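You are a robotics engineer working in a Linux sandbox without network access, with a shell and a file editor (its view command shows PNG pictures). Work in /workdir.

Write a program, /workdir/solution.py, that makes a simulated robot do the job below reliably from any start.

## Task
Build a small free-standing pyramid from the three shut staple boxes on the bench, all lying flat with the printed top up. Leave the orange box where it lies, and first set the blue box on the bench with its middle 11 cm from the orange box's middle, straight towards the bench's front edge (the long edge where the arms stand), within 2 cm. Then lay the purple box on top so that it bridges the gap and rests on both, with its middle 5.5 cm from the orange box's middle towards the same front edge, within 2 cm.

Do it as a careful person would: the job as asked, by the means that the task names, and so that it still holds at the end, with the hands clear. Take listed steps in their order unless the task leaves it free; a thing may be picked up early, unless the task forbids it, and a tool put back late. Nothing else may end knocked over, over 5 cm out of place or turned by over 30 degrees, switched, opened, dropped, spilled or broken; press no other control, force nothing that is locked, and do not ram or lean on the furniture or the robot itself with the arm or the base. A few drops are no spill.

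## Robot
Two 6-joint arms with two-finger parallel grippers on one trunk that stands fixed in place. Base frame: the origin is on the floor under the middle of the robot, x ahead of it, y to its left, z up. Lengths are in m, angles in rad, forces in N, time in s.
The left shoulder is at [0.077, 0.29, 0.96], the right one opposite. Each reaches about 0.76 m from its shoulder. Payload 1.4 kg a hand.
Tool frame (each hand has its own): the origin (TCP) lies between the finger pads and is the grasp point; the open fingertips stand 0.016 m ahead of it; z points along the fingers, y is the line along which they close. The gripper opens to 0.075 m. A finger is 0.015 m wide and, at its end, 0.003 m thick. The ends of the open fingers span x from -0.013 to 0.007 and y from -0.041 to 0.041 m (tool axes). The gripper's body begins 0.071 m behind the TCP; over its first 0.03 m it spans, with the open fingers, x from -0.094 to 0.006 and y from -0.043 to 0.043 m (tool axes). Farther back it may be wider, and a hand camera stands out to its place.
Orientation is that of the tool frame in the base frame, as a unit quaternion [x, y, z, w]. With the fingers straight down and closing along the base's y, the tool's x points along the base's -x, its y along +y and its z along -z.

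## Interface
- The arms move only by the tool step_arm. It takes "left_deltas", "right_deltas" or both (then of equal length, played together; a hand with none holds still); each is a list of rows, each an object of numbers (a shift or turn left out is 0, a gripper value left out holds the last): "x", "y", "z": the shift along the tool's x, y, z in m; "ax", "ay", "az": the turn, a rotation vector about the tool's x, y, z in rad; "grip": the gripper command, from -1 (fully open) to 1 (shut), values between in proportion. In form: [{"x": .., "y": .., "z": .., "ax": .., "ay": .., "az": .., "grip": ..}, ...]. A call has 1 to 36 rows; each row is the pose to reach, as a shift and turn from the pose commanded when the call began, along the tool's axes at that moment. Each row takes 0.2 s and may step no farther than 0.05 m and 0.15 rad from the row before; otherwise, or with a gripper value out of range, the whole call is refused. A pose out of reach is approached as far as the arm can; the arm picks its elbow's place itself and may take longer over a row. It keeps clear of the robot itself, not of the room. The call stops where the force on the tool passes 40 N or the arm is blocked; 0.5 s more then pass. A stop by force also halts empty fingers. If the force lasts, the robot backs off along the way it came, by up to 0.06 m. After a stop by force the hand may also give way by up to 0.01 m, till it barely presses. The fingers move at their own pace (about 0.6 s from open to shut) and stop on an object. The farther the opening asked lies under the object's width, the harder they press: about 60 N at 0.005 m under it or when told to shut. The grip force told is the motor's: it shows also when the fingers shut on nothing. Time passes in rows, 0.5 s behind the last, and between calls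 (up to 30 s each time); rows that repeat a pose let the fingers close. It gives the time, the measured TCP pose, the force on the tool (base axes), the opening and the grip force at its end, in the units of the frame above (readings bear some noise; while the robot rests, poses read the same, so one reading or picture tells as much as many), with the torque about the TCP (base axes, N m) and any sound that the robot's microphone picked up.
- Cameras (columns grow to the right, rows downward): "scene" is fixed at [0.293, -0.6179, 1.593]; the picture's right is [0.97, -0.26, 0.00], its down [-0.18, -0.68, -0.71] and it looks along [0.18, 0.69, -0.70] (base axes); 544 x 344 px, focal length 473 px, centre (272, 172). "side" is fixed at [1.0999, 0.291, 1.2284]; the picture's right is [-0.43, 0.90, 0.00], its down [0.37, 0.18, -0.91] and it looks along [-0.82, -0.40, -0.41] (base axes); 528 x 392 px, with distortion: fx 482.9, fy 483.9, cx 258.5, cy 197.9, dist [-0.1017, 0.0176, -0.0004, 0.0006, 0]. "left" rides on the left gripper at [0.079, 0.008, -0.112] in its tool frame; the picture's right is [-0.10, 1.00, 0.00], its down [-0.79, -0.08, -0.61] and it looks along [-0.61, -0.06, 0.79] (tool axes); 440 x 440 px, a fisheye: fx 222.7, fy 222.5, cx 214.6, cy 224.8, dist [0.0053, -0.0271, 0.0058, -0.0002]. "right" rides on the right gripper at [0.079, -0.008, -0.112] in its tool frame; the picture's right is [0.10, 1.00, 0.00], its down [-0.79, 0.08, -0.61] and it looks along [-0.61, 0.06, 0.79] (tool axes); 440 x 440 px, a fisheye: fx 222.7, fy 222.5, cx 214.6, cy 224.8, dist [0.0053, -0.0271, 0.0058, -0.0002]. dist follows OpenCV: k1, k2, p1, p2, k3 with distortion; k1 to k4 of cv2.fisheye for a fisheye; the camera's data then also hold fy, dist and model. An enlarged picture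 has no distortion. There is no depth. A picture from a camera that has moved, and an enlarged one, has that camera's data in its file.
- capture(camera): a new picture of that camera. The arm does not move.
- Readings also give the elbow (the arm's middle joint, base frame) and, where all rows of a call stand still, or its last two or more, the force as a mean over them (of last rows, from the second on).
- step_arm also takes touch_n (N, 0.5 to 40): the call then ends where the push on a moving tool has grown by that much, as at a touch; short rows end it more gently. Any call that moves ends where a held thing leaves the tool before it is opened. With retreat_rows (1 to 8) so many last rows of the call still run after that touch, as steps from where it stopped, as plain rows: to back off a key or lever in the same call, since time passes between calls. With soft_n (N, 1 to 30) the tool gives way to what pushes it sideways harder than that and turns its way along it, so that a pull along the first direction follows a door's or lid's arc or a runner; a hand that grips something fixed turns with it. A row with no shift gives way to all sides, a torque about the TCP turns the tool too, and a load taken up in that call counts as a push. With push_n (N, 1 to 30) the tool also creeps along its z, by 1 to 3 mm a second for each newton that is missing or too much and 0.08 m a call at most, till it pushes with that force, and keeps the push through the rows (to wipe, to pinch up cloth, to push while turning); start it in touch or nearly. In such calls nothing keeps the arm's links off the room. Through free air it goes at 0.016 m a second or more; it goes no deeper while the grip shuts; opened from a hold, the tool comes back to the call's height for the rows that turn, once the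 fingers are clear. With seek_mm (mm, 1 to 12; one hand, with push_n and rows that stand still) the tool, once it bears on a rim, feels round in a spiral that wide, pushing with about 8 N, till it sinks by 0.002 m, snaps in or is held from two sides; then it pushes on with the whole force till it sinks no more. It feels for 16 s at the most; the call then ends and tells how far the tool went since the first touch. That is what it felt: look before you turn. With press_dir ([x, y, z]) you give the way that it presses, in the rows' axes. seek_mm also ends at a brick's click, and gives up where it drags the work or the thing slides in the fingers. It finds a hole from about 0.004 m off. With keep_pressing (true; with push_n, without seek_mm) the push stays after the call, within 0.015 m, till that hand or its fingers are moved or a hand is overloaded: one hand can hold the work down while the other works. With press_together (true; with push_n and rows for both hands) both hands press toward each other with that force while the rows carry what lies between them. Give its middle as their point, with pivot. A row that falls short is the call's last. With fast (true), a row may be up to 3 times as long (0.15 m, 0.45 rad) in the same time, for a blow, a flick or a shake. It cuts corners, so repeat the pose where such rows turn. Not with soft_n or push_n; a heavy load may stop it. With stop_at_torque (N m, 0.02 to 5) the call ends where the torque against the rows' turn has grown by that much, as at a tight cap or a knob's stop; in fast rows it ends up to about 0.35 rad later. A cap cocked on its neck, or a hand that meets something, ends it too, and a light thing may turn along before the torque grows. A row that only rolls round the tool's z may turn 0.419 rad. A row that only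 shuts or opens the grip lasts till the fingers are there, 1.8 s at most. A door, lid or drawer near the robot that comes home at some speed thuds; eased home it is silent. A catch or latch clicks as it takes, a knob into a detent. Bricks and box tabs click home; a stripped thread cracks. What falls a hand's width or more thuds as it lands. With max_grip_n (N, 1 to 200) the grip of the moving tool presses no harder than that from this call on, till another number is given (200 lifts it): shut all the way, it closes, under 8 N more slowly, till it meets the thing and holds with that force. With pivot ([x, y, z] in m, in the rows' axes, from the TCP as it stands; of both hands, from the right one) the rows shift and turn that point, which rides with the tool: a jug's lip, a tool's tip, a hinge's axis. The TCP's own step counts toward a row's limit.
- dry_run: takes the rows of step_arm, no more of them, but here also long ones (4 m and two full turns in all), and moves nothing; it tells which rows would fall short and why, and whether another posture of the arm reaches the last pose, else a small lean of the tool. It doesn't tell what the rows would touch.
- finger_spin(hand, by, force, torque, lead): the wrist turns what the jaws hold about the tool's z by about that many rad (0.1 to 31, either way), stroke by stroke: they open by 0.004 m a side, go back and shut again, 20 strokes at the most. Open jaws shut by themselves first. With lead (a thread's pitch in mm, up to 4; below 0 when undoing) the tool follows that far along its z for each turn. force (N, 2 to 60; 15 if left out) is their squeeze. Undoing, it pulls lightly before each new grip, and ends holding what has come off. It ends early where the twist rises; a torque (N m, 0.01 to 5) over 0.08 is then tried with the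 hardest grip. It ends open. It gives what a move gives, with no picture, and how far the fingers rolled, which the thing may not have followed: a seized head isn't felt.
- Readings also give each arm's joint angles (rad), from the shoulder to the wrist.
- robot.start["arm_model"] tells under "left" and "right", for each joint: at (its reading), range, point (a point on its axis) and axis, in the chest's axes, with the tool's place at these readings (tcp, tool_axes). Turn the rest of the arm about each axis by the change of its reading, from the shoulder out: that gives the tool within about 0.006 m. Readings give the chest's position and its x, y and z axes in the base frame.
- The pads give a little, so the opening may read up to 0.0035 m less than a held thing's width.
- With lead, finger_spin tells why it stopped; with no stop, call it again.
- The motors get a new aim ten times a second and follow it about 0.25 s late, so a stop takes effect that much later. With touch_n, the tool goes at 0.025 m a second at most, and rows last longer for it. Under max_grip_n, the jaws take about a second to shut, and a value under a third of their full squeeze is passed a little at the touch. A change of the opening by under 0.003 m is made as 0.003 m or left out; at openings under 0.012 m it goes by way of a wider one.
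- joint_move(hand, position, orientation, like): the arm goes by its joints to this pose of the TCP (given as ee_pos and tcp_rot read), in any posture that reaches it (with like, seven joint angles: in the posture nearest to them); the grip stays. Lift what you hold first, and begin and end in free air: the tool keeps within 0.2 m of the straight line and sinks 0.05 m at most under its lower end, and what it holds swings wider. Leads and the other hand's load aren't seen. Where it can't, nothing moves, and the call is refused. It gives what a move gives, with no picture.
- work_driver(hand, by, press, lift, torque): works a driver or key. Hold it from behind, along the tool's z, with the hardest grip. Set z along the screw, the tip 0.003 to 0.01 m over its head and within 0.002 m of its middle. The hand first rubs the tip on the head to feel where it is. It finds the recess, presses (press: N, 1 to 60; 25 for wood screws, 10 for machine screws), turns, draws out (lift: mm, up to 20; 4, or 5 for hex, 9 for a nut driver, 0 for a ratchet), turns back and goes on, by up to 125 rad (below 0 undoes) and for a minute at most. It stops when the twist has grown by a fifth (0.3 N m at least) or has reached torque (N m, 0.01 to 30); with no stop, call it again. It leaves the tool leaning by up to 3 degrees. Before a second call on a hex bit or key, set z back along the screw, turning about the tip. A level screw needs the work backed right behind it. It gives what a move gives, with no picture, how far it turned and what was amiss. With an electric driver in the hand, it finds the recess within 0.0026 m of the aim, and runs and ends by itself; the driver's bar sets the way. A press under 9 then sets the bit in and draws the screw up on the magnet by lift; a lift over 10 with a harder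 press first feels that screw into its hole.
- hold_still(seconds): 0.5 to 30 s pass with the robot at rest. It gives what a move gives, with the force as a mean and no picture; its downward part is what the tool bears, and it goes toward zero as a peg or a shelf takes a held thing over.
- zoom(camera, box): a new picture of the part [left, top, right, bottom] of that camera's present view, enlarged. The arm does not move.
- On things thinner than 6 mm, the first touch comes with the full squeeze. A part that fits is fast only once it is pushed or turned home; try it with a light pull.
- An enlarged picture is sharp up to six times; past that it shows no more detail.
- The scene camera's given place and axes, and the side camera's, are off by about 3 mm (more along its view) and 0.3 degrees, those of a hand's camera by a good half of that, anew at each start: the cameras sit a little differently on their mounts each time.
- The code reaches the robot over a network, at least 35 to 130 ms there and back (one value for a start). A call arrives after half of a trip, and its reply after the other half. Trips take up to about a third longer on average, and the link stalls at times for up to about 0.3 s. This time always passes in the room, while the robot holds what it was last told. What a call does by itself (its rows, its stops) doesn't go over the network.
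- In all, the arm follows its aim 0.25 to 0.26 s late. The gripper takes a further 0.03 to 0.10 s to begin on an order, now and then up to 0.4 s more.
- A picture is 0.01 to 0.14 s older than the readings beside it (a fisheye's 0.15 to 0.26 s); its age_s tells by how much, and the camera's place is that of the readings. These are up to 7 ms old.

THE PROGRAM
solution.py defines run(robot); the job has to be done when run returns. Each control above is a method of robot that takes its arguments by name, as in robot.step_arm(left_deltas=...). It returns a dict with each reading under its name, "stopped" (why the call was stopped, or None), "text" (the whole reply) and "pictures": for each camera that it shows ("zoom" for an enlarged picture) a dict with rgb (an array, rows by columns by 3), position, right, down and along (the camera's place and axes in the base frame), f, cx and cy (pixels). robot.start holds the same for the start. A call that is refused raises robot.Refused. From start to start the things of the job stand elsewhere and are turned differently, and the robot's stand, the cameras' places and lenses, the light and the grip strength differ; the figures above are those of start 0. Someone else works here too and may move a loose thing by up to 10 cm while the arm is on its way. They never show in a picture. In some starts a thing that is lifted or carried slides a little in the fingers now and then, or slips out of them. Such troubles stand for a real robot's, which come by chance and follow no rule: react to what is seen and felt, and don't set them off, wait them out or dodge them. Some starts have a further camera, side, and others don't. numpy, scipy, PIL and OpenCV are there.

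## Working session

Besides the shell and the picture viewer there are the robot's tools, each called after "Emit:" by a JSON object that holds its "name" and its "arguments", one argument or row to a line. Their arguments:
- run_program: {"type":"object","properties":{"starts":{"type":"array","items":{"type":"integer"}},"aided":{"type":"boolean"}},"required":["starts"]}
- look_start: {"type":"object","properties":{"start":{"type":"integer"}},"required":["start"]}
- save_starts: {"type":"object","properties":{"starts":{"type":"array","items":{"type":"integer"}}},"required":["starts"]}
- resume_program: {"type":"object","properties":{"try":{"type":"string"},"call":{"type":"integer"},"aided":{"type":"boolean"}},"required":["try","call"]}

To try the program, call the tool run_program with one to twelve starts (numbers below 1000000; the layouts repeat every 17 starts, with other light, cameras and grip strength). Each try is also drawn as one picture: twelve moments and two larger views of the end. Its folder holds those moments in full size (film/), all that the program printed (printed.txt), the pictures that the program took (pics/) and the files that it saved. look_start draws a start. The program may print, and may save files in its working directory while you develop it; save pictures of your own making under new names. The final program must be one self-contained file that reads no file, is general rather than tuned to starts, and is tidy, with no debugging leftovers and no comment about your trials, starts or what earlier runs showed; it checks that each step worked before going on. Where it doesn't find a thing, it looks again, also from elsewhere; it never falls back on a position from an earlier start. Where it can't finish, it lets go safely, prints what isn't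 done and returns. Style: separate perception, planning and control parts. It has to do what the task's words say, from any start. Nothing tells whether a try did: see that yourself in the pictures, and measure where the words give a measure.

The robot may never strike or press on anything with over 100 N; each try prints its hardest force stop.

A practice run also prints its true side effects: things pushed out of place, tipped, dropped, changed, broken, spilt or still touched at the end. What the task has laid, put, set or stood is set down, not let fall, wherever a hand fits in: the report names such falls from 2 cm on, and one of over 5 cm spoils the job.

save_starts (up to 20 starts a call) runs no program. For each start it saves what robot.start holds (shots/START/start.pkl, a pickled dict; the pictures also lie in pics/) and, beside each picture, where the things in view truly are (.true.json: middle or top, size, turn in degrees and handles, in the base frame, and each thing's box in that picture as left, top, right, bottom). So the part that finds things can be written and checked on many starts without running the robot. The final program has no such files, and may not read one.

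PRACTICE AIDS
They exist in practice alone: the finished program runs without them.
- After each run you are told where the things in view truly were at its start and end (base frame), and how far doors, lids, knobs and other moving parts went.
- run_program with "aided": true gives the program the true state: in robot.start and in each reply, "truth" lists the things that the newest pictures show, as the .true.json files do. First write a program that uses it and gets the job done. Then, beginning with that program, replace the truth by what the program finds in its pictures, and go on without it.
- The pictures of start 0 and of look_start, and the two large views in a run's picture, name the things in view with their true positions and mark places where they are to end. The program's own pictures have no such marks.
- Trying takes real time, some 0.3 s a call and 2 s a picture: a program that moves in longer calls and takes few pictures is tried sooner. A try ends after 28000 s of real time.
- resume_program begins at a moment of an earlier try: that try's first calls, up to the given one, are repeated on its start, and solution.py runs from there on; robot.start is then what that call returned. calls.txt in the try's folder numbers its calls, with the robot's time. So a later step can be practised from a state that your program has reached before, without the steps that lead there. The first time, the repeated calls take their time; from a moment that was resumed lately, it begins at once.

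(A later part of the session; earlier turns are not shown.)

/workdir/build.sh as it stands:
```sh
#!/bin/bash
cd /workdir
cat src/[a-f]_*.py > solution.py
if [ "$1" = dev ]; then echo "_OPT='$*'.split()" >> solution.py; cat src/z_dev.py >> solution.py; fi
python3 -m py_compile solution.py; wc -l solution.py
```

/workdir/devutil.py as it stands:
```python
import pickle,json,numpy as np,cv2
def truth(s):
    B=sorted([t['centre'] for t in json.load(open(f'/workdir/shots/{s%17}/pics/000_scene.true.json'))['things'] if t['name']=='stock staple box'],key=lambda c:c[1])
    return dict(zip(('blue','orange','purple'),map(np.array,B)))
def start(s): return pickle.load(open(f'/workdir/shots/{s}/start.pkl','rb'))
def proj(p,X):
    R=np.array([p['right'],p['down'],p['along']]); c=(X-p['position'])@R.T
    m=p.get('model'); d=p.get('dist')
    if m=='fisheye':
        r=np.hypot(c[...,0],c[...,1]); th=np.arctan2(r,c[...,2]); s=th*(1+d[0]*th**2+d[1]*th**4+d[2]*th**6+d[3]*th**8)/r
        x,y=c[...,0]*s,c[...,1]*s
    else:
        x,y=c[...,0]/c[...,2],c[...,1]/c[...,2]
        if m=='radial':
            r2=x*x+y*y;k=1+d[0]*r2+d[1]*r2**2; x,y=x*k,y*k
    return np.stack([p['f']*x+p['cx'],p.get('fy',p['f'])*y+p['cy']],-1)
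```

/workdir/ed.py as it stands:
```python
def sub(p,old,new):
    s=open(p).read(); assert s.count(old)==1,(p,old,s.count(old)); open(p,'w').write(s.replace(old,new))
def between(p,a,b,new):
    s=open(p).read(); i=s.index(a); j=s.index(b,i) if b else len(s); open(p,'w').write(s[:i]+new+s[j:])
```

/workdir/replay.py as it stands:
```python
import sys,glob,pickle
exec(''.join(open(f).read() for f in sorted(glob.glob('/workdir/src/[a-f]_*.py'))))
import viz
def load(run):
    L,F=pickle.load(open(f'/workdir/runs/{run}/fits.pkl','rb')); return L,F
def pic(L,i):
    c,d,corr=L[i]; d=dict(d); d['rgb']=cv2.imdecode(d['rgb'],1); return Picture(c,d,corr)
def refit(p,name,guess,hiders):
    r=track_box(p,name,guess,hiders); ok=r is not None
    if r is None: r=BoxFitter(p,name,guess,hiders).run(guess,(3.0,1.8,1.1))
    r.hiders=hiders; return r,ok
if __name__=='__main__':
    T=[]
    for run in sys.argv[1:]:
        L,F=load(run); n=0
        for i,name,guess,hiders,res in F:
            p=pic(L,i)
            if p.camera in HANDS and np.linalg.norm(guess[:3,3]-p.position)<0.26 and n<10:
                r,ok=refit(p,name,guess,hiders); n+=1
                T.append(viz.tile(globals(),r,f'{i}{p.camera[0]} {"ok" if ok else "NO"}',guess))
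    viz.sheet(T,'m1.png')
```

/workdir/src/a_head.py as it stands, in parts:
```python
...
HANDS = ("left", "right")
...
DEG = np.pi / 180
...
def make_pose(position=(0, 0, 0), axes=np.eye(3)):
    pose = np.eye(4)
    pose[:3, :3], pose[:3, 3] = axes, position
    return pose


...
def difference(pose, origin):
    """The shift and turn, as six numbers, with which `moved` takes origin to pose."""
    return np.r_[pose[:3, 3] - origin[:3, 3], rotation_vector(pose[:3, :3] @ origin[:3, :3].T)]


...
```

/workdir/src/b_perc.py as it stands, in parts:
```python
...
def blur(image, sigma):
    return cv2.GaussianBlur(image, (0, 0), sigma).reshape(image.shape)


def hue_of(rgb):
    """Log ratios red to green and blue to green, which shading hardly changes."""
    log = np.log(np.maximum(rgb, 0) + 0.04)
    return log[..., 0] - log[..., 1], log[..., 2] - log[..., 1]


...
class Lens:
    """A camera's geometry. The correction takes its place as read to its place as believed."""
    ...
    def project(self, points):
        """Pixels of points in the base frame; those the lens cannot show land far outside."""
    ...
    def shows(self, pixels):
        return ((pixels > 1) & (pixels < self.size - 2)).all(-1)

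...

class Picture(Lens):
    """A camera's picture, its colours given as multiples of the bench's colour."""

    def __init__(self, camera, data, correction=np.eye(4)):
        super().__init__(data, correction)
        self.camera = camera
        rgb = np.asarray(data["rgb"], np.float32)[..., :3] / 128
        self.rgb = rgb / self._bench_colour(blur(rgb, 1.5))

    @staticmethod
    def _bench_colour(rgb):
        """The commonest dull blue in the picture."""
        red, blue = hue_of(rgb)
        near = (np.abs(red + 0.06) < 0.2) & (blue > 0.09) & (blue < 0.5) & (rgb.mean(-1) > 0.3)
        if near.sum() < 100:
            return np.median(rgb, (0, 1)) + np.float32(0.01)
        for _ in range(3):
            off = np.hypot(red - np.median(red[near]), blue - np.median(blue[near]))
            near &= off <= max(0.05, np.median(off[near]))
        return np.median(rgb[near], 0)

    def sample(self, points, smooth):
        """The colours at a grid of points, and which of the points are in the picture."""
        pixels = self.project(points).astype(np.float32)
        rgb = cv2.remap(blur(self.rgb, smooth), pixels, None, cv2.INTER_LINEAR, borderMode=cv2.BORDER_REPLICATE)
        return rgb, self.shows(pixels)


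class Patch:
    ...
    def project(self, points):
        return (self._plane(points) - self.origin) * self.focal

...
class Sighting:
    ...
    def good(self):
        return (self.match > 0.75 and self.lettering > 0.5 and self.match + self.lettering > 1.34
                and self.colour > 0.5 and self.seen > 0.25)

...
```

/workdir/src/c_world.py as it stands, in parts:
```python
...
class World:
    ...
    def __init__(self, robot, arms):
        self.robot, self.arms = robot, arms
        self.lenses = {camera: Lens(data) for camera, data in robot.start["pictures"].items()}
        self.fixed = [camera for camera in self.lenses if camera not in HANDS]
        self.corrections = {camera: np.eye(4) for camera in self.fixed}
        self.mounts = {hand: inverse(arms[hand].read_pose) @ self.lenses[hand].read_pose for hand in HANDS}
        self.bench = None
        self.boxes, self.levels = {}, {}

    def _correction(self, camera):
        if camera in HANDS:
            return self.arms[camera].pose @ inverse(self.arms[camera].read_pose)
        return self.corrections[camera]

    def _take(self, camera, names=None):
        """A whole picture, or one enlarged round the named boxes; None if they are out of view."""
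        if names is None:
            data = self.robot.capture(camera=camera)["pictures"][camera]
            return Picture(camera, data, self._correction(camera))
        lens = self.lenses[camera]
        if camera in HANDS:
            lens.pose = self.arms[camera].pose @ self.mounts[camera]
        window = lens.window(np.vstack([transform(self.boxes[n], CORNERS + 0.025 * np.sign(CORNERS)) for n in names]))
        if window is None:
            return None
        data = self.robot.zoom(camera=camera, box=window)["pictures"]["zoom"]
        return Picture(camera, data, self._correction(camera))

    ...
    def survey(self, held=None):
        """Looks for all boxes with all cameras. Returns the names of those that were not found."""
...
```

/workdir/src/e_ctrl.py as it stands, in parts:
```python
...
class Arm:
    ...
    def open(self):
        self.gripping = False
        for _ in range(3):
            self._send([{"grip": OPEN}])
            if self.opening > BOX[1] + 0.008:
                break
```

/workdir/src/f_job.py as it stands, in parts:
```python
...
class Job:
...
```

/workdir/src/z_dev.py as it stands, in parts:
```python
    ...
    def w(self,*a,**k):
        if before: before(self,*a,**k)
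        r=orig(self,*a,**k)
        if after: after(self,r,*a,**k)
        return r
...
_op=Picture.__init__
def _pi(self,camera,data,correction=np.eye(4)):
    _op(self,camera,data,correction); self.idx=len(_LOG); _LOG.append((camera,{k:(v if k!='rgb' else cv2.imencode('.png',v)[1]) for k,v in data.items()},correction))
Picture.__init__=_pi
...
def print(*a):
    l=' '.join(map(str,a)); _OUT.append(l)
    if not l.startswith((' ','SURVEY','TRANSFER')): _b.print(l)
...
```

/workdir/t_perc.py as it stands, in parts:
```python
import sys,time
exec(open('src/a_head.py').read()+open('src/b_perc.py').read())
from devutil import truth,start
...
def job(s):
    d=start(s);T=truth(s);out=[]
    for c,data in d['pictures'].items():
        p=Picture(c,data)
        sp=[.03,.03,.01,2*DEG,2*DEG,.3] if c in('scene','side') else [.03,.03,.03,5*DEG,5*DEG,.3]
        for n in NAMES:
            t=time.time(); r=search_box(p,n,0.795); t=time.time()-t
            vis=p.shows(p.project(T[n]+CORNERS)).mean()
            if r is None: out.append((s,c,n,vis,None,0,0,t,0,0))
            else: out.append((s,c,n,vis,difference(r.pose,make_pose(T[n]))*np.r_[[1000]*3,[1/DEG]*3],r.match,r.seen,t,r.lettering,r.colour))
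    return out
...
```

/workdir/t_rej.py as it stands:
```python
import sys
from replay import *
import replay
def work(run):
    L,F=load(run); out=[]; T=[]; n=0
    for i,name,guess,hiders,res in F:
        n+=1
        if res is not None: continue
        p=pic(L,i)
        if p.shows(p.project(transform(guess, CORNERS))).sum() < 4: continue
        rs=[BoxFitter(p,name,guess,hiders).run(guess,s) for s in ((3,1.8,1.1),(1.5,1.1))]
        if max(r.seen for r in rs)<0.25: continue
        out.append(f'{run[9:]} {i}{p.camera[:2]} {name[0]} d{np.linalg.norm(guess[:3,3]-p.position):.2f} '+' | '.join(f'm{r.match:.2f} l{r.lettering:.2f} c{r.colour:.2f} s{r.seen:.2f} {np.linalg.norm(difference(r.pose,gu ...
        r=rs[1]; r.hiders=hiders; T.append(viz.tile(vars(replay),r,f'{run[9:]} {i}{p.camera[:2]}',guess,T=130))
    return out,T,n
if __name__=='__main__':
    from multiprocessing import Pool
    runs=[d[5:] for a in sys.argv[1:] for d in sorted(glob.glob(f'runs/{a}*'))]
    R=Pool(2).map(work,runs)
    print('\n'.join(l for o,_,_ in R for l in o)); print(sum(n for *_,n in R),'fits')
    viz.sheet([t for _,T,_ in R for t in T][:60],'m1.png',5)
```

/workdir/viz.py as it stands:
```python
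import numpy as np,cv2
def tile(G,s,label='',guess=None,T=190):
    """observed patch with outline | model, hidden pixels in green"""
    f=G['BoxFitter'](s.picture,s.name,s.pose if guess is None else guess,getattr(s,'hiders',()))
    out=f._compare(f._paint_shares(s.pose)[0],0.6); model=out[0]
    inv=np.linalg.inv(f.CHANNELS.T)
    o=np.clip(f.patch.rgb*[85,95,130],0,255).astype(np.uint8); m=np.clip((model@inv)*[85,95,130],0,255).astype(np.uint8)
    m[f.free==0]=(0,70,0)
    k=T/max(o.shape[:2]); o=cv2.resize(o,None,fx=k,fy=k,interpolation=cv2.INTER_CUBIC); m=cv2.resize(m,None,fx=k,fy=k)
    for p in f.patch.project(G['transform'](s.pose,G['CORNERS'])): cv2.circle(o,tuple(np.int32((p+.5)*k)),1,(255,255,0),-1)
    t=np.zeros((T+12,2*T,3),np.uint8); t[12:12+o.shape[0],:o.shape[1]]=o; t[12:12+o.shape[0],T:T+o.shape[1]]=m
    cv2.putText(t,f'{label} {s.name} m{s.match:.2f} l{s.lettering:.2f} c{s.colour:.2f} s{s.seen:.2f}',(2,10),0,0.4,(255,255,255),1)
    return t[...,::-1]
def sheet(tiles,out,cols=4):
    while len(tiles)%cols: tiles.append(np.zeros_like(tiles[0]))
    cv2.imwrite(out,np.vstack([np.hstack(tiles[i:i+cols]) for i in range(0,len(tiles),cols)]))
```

View /workdir/m1.png

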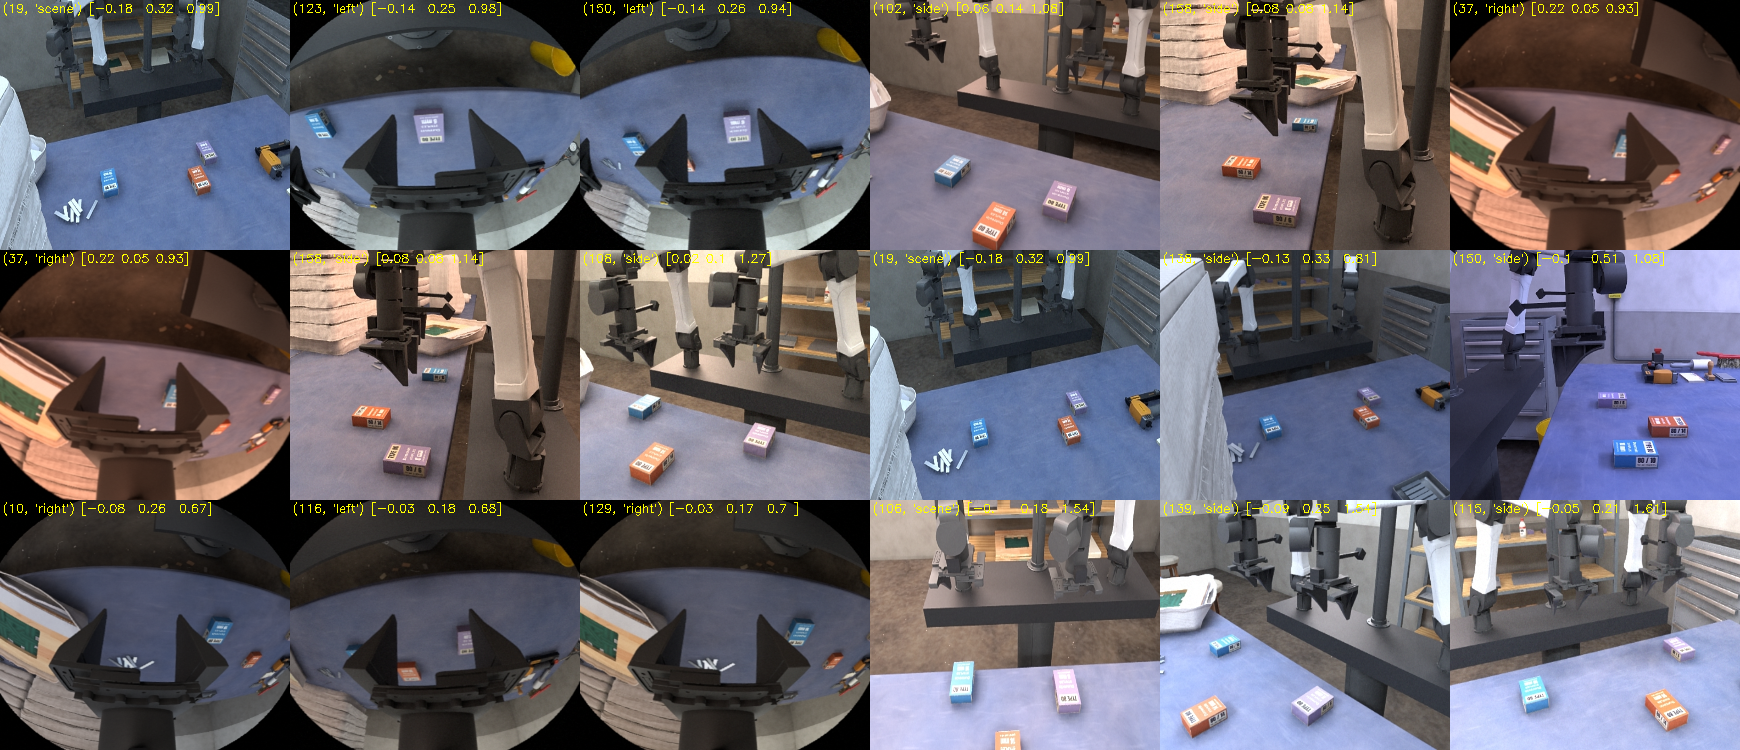

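```bash
cd /workdir && export OMP_NUM_THREADS=1 OPENBLAS_NUM_THREADS=1; cat > e1.py <<'E'
from ed import *
between('src/b_perc.py','class Picture(Lens):','    def sample(self','''def colours_of(data):
    return np.asarray(data["rgb"], np.float32)[..., :3] / 128


def bench_hue(data, height):
    """The bench's hue in a camera's cast: the commonest bright one in front of the robot, at about that height."""
    lens = Lens(data)
    x, y = np.meshgrid(np.arange(0.3, 0.7, 0.008), np.arange(-0.4, 0.4, 0.008))
    pixels = lens.project(np.dstack([x, y, np.full_like(x, height)]))
    columns, rows = np.int32(pixels[lens.shows(pixels)]).T
    rgb = blur(colours_of(data), 1.5)[rows, columns]
    limits = np.linspace(-1.01, 1.01, 102)
    counts = np.histogram2d(*hue_of(rgb), bins=limits, weights=np.minimum(rgb.mean(-1), 1) ** 2)[0]
    return limits[list(np.unravel_index(blur(counts, 2).argmax(), counts.shape))] + 0.01


class Picture(Lens):
    """A camera's picture, its colours given as multiples of the bench's colour."""

    def __init__(self, camera, data, correction, hue):
        super().__init__(data, correction)
        self.camera = camera
        rgb = colours_of(data)
        self.rgb = rgb / self._bench_colour(blur(rgb, 1.5), hue)

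    @staticmethod
    def _bench_colour(rgb, hue):
        """The middle colour of the pixels that have about the bench's hue."""
        hues, bright = np.dstack(hue_of(rgb)), rgb.mean(-1) > 0.25
        colour = np.median(rgb, (0, 1)) + np.float32(0.01)
        for radius in (0.12, 0.08, 0.06):
            near = bright & (np.linalg.norm(hues - hue, axis=-1) < radius)
            if near.sum() > 100:
                colour = np.median(rgb[near], 0)
                hue = hue_of(colour)
        return colour

''')
sub('src/c_world.py','''        self.fixed = [camera for camera in self.lenses if camera not in HANDS]
''','''        self.hues = {camera: bench_hue(data, self.USUAL_BENCH_HEIGHTS[0])
                     for camera, data in robot.start["pictures"].items()}
        self.fixed = [camera for camera in self.lenses if camera not in HANDS]
''')
s=open('src/c_world.py').read().replace('Picture(camera, data, self._correction(camera))','Picture(camera, data, self._correction(camera), self.hues[camera])'); open('src/c_world.py','w').write(s)
sub('src/z_dev.py','def _pi(self,camera,data,correction=np.eye(4)):\n    _op(self,camera,data,correction)','def _pi(self,camera,data,correction,hue):\n    _op(self,camera,data,correction,hue)')
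sub('replay.py',"def pic(L,i):\n    c,d,corr=L[i]; d=dict(d); d['rgb']=cv2.imdecode(d['rgb'],1); return Picture(c,d,corr)",
"""def dat(L,i):
    d=dict(L[i][1]); d['rgb']=cv2.imdecode(d['rgb'],1); return d
def pic(L,i):
    c,_,corr=L[i]; return Picture(c,dat(L,i),corr,bench_hue(dat(L,next(k for k in range(len(L)) if L[k][0]==c)),0.78))""")
sub('t_perc.py','Picture(c,data)','Picture(c,data,np.eye(4),bench_hue(data,0.78))')
E
python3 e1.py; cat > t4.py <<'E'
from replay import *
np.set_printoptions(precision=2,suppress=True,linewidth=200)
for d in sorted(glob.glob('runs/011*')+glob.glob('runs/010*')):
    L,F=load(d[5:]); out=[]
    for c in ('scene','side','left','right'):
        I=[i for i in range(len(L)) if L[i][0]==c][:30]
        if not I: continue
        h=bench_hue(dat(L,I[0]),.78)
        C=np.array([Picture._bench_colour(blur(colours_of(dat(L,i)),1.5),h) for i in I])
        e=np.array(hue_of(C)).T-h
        out.append(f'{c[:2]} {e.min(0)}{e.max(0)} {C.mean(1).min():.1f}-{C.mean(1).max():.1f}')
    print(d[9:],*out)
E
python3 t4.py
```

```text
start21 sc [-0.01 -0.  ][-0.    0.01] 1.1-1.3 si [-0.01 -0.01][-0. -0.] 1.1-1.2 le [-0.   -0.01][0.03 0.01] 0.9-1.1 ri [ 0.01 -0.01][0.03 0.  ] 0.9-1.0
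start22 sc [-0.02 -0.  ][0.01 0.01] 1.1-1.2 si [-0.01 -0.  ][-0.  0.] 1.1-1.3 le [-0.01 -0.02][0.02 0.01] 0.8-1.1 ri [ 0.   -0.02][0.03 0.01] 0.9-1.3
start23 sc [-0.01 -0.  ][0.01 0.01] 1.0-1.2 si [-0.01  0.  ][0.   0.01] 1.1-1.2 le [-0.01 -0.02][0.01 0.02] 0.7-1.1 ri [ 0.01 -0.02][ 0.02 -0.  ] 0.7-0.9
start24 sc [-0.   -0.01][ 0.01 -0.  ] 1.0-1.1 si [ 0.01 -0.01][0.02 0.01] 1.1-1.1 le [-0.01 -0.02][0.02 0.01] 0.7-1.1 ri [ 0.01 -0.02][ 0.02 -0.  ] 0.6-1.2
start25 sc [-0.03 -0.01][0.01 0.01] 1.1-1.3 si [-0.04  0.01][-0.02  0.03] 1.2-1.3 le [-0.  0.][0.02 0.02] 0.8-1.0 ri [ 0.   -0.03][0.03 0.  ] 1.0-1.3
start26 sc [-0.02  0.01][-0.01  0.02] 1.2-1.4 si [-0.02  0.01][-0.01  0.02] 1.1-1.2 le [-0.01 -0.03][0.01 0.01] 0.9-1.4 ri [-0.01 -0.03][0.03 0.01] 0.8-1.1
start27 sc [-0.01 -0.  ][-0.01  0.01] 0.8-0.9 si [-0.01 -0.  ][0.01 0.01] 1.0-1.1 le [-0.01 -0.02][ 0.02 -0.  ] 0.6-0.9 ri [-0.02 -0.02][0.02 0.01] 0.6-1.0
start28 sc [-0.01  0.  ][-0.    0.02] 0.9-1.0 si [0.   0.01][0.   0.02] 0.9-1.0 le [-0.01 -0.03][ 0.01 -0.  ] 0.6-1.1 ri [-0.01 -0.02][ 0.01 -0.  ] 0.6-0.9
start29 sc [-0.01 -0.  ][0.01 0.02] 0.8-1.1 si [-0.  0.][0.01 0.02] 0.9-1.0 le [-0.01 -0.02][0.02 0.  ] 0.8-1.0 ri [-0.   -0.03][ 0.03 -0.  ] 0.8-1.0
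start30 sc [-0. -0.][0.02 0.01] 1.0-1.1 si [-0.03  0.01][-0.01  0.02] 1.0-1.1 le [ 0.   -0.02][0.02 0.01] 0.7-1.0 ri [-0.02 -0.03][0.02 0.02] 0.8-1.1
start34 sc [-0.01 -0.01][0.01 0.01] 1.0-1.3 si [-0.02  0.  ][-0.01  0.02] 1.0-1.2 le [-0.02 -0.  ][0.02 0.02] 0.8-1.1 ri [-0.   -0.01][0.03 0.02] 0.8-1.1
start36 sc [-0.01 -0.  ][0.   0.02] 0.7-0.9 si [-0.02 -0.01][0.   0.01] 0.8-1.0 le [-0.01 -0.03][0.02 0.01] 0.7-0.9 ri [-0.01 -0.  ][0.   0.02] 0.6-0.9
start31 sc [-0. -0.][0.01 0.01] 0.8-1.0 le [-0.01 -0.04][0.03 0.  ] 0.7-0.9 ri [-0.01 -0.02][0.01 0.  ] 0.7-0.9
start32 sc [-0.02  0.01][-0.    0.02] 1.1-1.3 le [-0.02 -0.02][0.   0.01] 1.0-1.4 ri [-0.   -0.01][0.04 0.02] 0.7-1.2
start33 sc [-0.01 -0.  ][0.   0.01] 1.0-1.3 le [-0.01  0.01][0.02 0.03] 0.7-1.1 ri [-0.01 -0.  ][0.01 0.02] 0.9-1.2
start35 sc [-0.02 -0.  ][0.   0.04] 0.8-1.2 le [-0.   -0.02][0.02 0.01] 0.6-0.9 ri [-0.01 -0.01][ 0.01 -0.  ] 0.7-0.9
start37 sc [-0.02  0.  ][-0.01  0.01] 1.0-1.2 le [-0.01 -0.01][0.02 0.01] 0.9-1.0 ri [ 0. -0.][0.02 0.01] 0.8-1.0
start38 sc [-0.01 -0.  ][0.   0.02] 0.9-1.1 le [-0. -0.][0.02 0.01] 0.8-1.1 ri [ 0.01 -0.01][0.03 0.01] 0.6-0.8
start39 sc [-0.02 -0.  ][-0.    0.01] 1.1-1.3 le [-0.01 -0.01][0.01 0.01] 0.8-1.1 ri [-0.02 -0.01][0.01 0.02] 0.8-1.2
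start40 sc [-0.01 -0.01][0.02 0.02] 1.0-1.2 le [-0.01 -0.01][0.01 0.01] 0.9-1.1 ri [-0.02 -0.03][0.01 0.  ] 0.6-0.9
start41 sc [-0.01 -0.01][0.   0.01] 1.1-1.3 le [-0.   -0.04][ 0.03 -0.01] 0.7-1.2 ri [-0.   -0.02][ 0.01 -0.  ] 0.7-1.1
start42 sc [-0.02 -0.01][0.01 0.04] 1.1-1.4 le [-0.01  0.01][0.01 0.03] 0.7-1.0 ri [-0.   -0.01][0.02 0.02] 1.1-1.3
```

```bash
cd /workdir && export OMP_NUM_THREADS=1 OPENBLAS_NUM_THREADS=1; cat > t_survey.py <<'E'
from replay import *
from devutil import truth,start
import os,time
np.set_printoptions(precision=1,suppress=True,linewidth=200)
class Fake:
    class Refused(Exception): pass
    def __init__(s,d): s.start=d
    def capture(s,camera): return {'pictures':s.start['pictures']}
S=sorted(map(int,os.listdir('shots'))); S=[s for s in S if int(sys.argv[1])<=s<int(sys.argv[2])]
for s in S:
    d=start(s); T=truth(s)
    if 'noside' in sys.argv: d['pictures'].pop('side',None)
    j=Job(Fake(d)); t=time.time(); miss=j.world.survey(); w=j.world
    e=np.array([difference(w.boxes[n],make_pose(T[n])) for n in w.boxes])
    fr=w.bench and w.bench.front
    flag=miss or fr is None or abs(e[:,:3]).max()>0.015 or abs(e[:,3:]).max()>2*DEG or abs(fr[1])>0.02 or set(w.levels.values())!={0}
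    print('BAD' if flag else 'ok',s,miss,abs(e[:,:3]).max(0)*1000,abs(e[:,3:]).max()/DEG,fr if fr is None else fr[1]*1000,w.levels if flag else '','%.1fs'%(time.time()-t),flush=True)
E
timeout 560 python3 t_survey.py 30 200 noside > sv.txt; grep -c ok sv.txt; grep BAD sv.txt; tail -3 sv.txt
```

```text
89
ok 177 set() [1.7 7.1 2.7] 0.1938217423928434 -1.269206761451362  6.0s
ok 178 set() [10.3  4.3  0.9] 0.3376533246546866 5.678039151286164  5.1s
ok 179 set() [11.3 10.4  7.8] 0.35203164339697457 4.611901229705015  6.2s
```

```bash
cd /workdir && export OMP_NUM_THREADS=1 OPENBLAS_NUM_THREADS=1; python3 t_rej.py 011_start3[1-58-9] 011_start4 | cut -c1-150; sed -n '/TRANSFER (.purple/,$p' runs/011_start42/log.txt | cut -c1-170 | grep -v '^      [bo]'
```

```text
32 3ri p d0.45 m0.82 l-0.24 c0.07 s0.34  21mm 22d | m0.72 l0.55 c0.08 s0.34  12mm  9d
32 5le p d0.38 m0.97 l0.68 c0.26 s0.84  13mm  3d | m0.97 l0.68 c0.26 s0.84  14mm  2d
32 19le b d0.47 m0.82 l0.12 c0.67 s0.39  33mm  3d | m0.82 l0.14 c0.68 s0.39  32mm  3d
32 20ri o d0.25 m0.98 l0.73 c0.49 s0.32   5mm  2d | m0.98 l0.73 c0.50 s0.32   5mm  2d
33 5ri p d0.73 m0.81 l-0.03 c0.00 s0.58  11mm  6d | m0.81 l-0.20 c0.00 s0.57  24mm  9d
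33 30le p d0.14 m0.74 l0.73 c0.84 s0.96   2mm  1d | m0.74 l0.73 c0.84 s0.96   2mm  1d
33 33le p d0.14 m0.75 l0.73 c0.85 s0.96   5mm  2d | m0.75 l0.73 c0.85 s0.96   5mm  2d
33 36le p d0.14 m0.74 l0.72 c0.85 s0.96   3mm  1d | m0.74 l0.72 c0.85 s0.96   3mm  1d
33 37sc p d0.71 m0.74 l0.71 c0.74 s0.31  15mm 10d | m0.75 l0.71 c0.74 s0.31  15mm 10d
33 39le p d0.14 m0.73 l0.71 c0.85 s0.96   9mm  2d | m0.73 l0.71 c0.85 s0.96   9mm  2d
33 42le p d0.14 m0.74 l0.73 c0.86 s0.96   8mm  2d | m0.74 l0.73 c0.86 s0.96   8mm  2d
33 45le p d0.14 m0.74 l0.72 c0.84 s0.96   6mm  2d | m0.75 l0.73 c0.84 s0.96   6mm  2d
33 48le p d0.14 m0.74 l0.72 c0.86 s0.96   5mm  2d | m0.74 l0.73 c0.86 s0.96   5mm  2d
33 49sc p d0.71 m0.73 l0.70 c0.71 s0.32  26mm 10d | m0.78 l0.73 c0.79 s0.30  30mm  6d
33 51le p d0.14 m0.73 l0.72 c0.85 s0.96   4mm  2d | m0.72 l0.71 c0.85 s0.96   4mm  2d
35 23le o d0.48 m0.82 l0.46 c0.98 s0.25  18mm  3d | m0.82 l0.46 c0.98 s0.25  18mm  3d
38 10ri o d0.24 m0.80 l0.33 c1.00 s0.27   6mm  3d | m0.80 l0.34 c1.00 s0.27   6mm  3d
39 18sc b d0.87 m0.71 l-0.16 c0.54 s0.26  28mm  4d | m0.80 l0.55 c0.92 s0.15  17mm  2d
40 32sc p d0.80 m0.84 l0.08 c0.35 s0.26  29mm 11d | m0.95 l0.55 c0.99 s0.15  29mm  2d
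40 46ri p d0.14 m0.76 l0.48 c0.86 s0.96   2mm  3d | m0.76 l0.50 c0.87 s0.96   2mm  3d
42 35le p d0.14 m0.68 l0.26 c0.72 s0.96  14mm 19d | m0.75 l0.46 c0.88 s0.96   3mm  7d
1144 fits
TRANSFER ('purple', 'left', 'lean 0', '[0.0 0.0 7.0]', np.False_, False)
  t57.1 r move->[380 18 1075] err [7.4 0.3 3.5][0.4 -0.6 1.2] F[-3.1, -1.9, -3.2] el 1.18 op 0.075 gf 0.0  
  t59.5 l move->[413 514 910] err [5.9 -1.3 11.5][0.4 -1.6 0.1] F[-3.3, -2.1, -1.7] el 1.14 op 0.0746 gf 0.0  
  LOOK le:p(0.94,0.83,1.0) le:b(0.95,0.90,0.8) le:o(0.96,0.84,0.5) sc:o(0.97,0.89,1.0) sc:p(0.94,0.86,0.7) sc:b(0.96,0.92,0.9) ri:b(0.91,0.93,1.0) ri:o(0.94,0.86,0.9) ri:
      purple [412.1 513.5 803.3][-0.1 -0.0 0.4] lv 0
      E l[11.4 5.7 4.8][0.5 -2.1 1.2] r[8.4 11.4 9.9][-0.3 -0.9 2.0]
  t63.0 l move->[412 513 848] err [-0.0 0.0 1.6][0.5 -0.1 0.2] F[-2.7, -2.5, 1.4] el 1.33 op 0.0746 gf 0.1  
  LOOK le:p(0.92,0.82,1.0)
      purple [411.4 513.4 803.4][0.0 -0.0 0.4] lv 0 in l tool [-0.1 -0.0 47.4] lean -0.3
      E l[10.7 5.6 5.5][0.4 -1.6 1.2]
  t64.5 l move->[411 513 840] err [0.0 1.2 1.3][0.1 0.3 -0.2] F[0.6, -0.3, 1.8] el 1.34 op 0.0746 gf 0.1 touch 
  t65.8 l move->[411 513 830] err [-0.7 -0.1 -1.4][-0.2 -0.1 -0.2] F[-1.0, -1.0, 1.2] el 1.38 op 0.0746 gf 0.0 touch 
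  t67.0 l move->[411 513 818] err [-0.0 0.7 1.0][-0.0 -0.3 -0.2] F[0.0, 0.2, 1.0] el 1.39 op 0.0746 gf 0.1 touch 
  t68.2 l move->[411 513 809] err [0.1 0.3 0.3][-0.0 -0.1 -0.0] F[-0.3, -0.3, 1.7] el 1.40 op 0.0746 gf 0.1 touch 
  crept, left -0.7
  LOOK le:p(0.83,0.76,1.0)
      purple [413.0 514.7 803.4][-0.0 -0.0 0.4] lv 0 in l tool [-2.3 -0.0 7.6] lean -0.3
      E l[9.8 6.6 6.9][0.9 -1.2 1.2]
  shut 0.0629 7.5 [1.3, -0.1, 0.6]
  t72.3 l move->[409 514 826] err [-3.8 -2.6 -12.0][-0.8 1.4 0.0] F[0.0, -0.6, -3.0] el 1.39 op 0.0629 gf 7.4  
  t73.5 l move->[409 514 826] err [1.2 0.6 1.7][0.1 -0.0 0.1] F[1.8, 0.5, -1.9] el 1.37 op 0.0629 gf 7.4  
  t75.8 l move->[441 419 826] err [-1.9 1.0 3.3][0.2 -0.5 0.1] F[6.4, 2.4, -0.9] el 1.44 op 0.0629 gf 6.8  
  LOOK le:p(0.81,0.72,1.0) le:b(0.95,0.90,0.8) sc:o(0.95,0.86,0.9) sc:b(0.94,0.87,0.6) ri:b(0.92,0.94,1.0) ri:p(0.84,0.84,0.5) ri:o(0.95,0.89,0.9)
      purple [442.7 417.7 824.0][-0.6 -1.8 1.3] lv None in l tool [-4.1 2.0 5.6] lean -0.8
      E l[9.4 5.9 7.0][0.4 -2.4 1.7] r[6.5 9.6 9.0][-0.4 -1.1 1.7]
  t79.3 l move->[438 420 851] err [-1.3 -0.3 -2.6][0.1 0.3 0.1] F[-0.5, 0.0, -2.4] el 1.40 op 0.0629 gf 7.5  
  t81.6 l move->[471 324 851] err [1.3 0.0 9.9][-0.4 -1.6 -0.2] F[-5.8, 0.1, 0.0] el 1.23 op 0.0629 gf 7.6  
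  t82.8 l move->[471 324 851] err [-0.8 -0.7 0.8][0.1 0.2 -0.1] F[-3.9, 0.9, 0.0] el 1.22 op 0.0629 gf 7.5  
  LOOK le:p(0.77,0.67,1.0) le:b(0.85,0.73,0.6) sc:o(0.95,0.89,0.6) sc:b(0.94,0.88,0.3) ri:p(0.87,0.89,0.6) ri:b(0.85,0.89,0.7) ri:o(0.87,0.86,0.6)
      purple [472.4 323.8 844.3][-0.6 1.0 0.2] lv None in l tool [-4.1 0.6 5.3] lean -1.7
      E l[7.7 6.8 4.4][-0.7 -0.8 2.4] r[4.2 8.1 9.3][-0.3 -1.1 2.1]
  t86.0 l move->[468 323 839] err [0.8 -0.2 -3.0][-0.1 0.3 0.0] F[2.1, 0.3, 0.1] el 1.26 op 0.0629 gf 8.0 touch 
  crept, left -2.0
  LOOK le:b(0.90,0.79,0.6) sc:o(0.95,0.88,0.5) sc:b(0.95,0.89,0.3) ri:p(0.86,0.87,0.6) ri:b(0.89,0.91,0.6) ri:o(0.91,0.87,0.5)
      purple [471.4 315.1 836.2][-0.5 1.1 0.3] lv None in l tool [0.1 6.5 1.3] lean 0.9
      E l[10.3 5.5 6.2][-1.7 -2.5 2.0] r[4.2 8.7 11.0][-0.6 -1.1 1.7]
  open 0.0749 [0.8, 0.9, -0.2]
  t90.8 l move->[471 322 848] err [-2.4 -0.2 -5.9][0.1 0.8 -0.1] F[-1.5, 0.0, -1.5] el 1.25 op 0.0749 gf 0.0 touch 
  t92.1 l move->[471 322 853] err [-0.6 -0.3 -2.9][0.0 0.5 0.2] F[0.1, 0.5, -2.4] el 1.23 op 0.0749 gf 0.1 touch 
  t93.3 l move->[471 322 862] err [0.5 -0.5 0.4][0.1 -0.1 0.1] F[6.5, 0.9, -2.4] el 1.21 op 0.0749 gf 0.1 touch 
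  t94.4 l move->[471 322 868] err [-0.5 -0.6 -0.4][0.1 0.1 -0.0] F[0.1, 0.6, -2.8] el 1.20 op 0.0749 gf 0.2 touch 
  crept, left -0.6
  t95.8 l move->[472 323 967] err [2.9 -2.5 -12.6][-0.0 -0.8 -0.0] F[4.6, 0.4, 1.0] el 0.85 op 0.0749 gf 0.1  
  LOOK sc:p(0.92,0.84,0.7) sc:o(0.97,0.86,0.6) ri:p(0.92,0.86,1.0) ri:b(0.91,0.84,0.6) ri:o(0.95,0.77,0.4) le:p(0.93,0.83,1.0) le:b(0.92,0.82,0.5) le:o(0.96,0.87,0.3)
      purple [473.5 321.0 833.3][-0.2 0.1 -0.5] lv 1
      E l[10.9 7.5 5.5][-0.6 -2.6 1.4] r[7.2 12.4 12.2][-0.7 -0.9 2.1]
SURVEY missing set() z 0.7884 front [-1000.0 -3.2 0.0] t 95.8 cpu 22
Done: the blue box lies in front of the orange one, and the purple box bridges both.
```

View /workdir/m1.png

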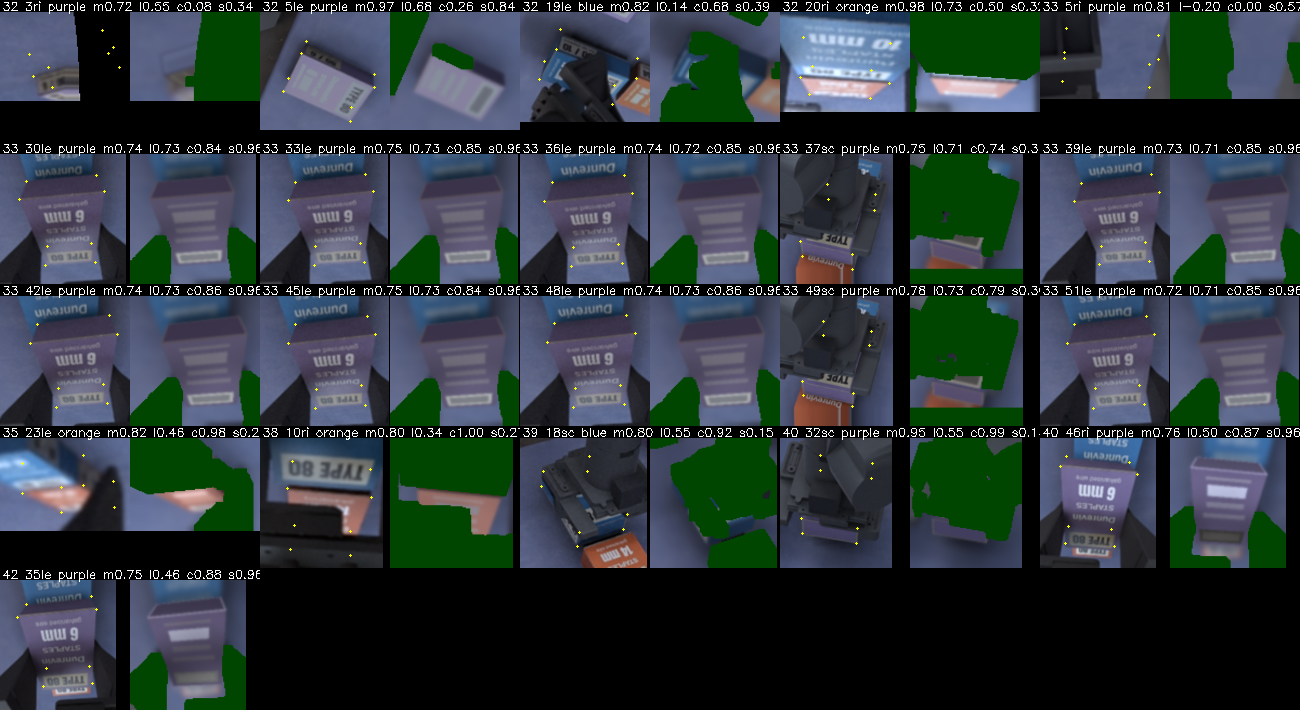

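```bash
cd /workdir && python3 - <<'E'
from ed import *
sub('src/b_perc.py','self.match > 0.75 and self.lettering > 0.5','self.match > 0.68 and self.lettering > 0.5')
E
./build.sh dev
```

```text
1471 solution.py
```

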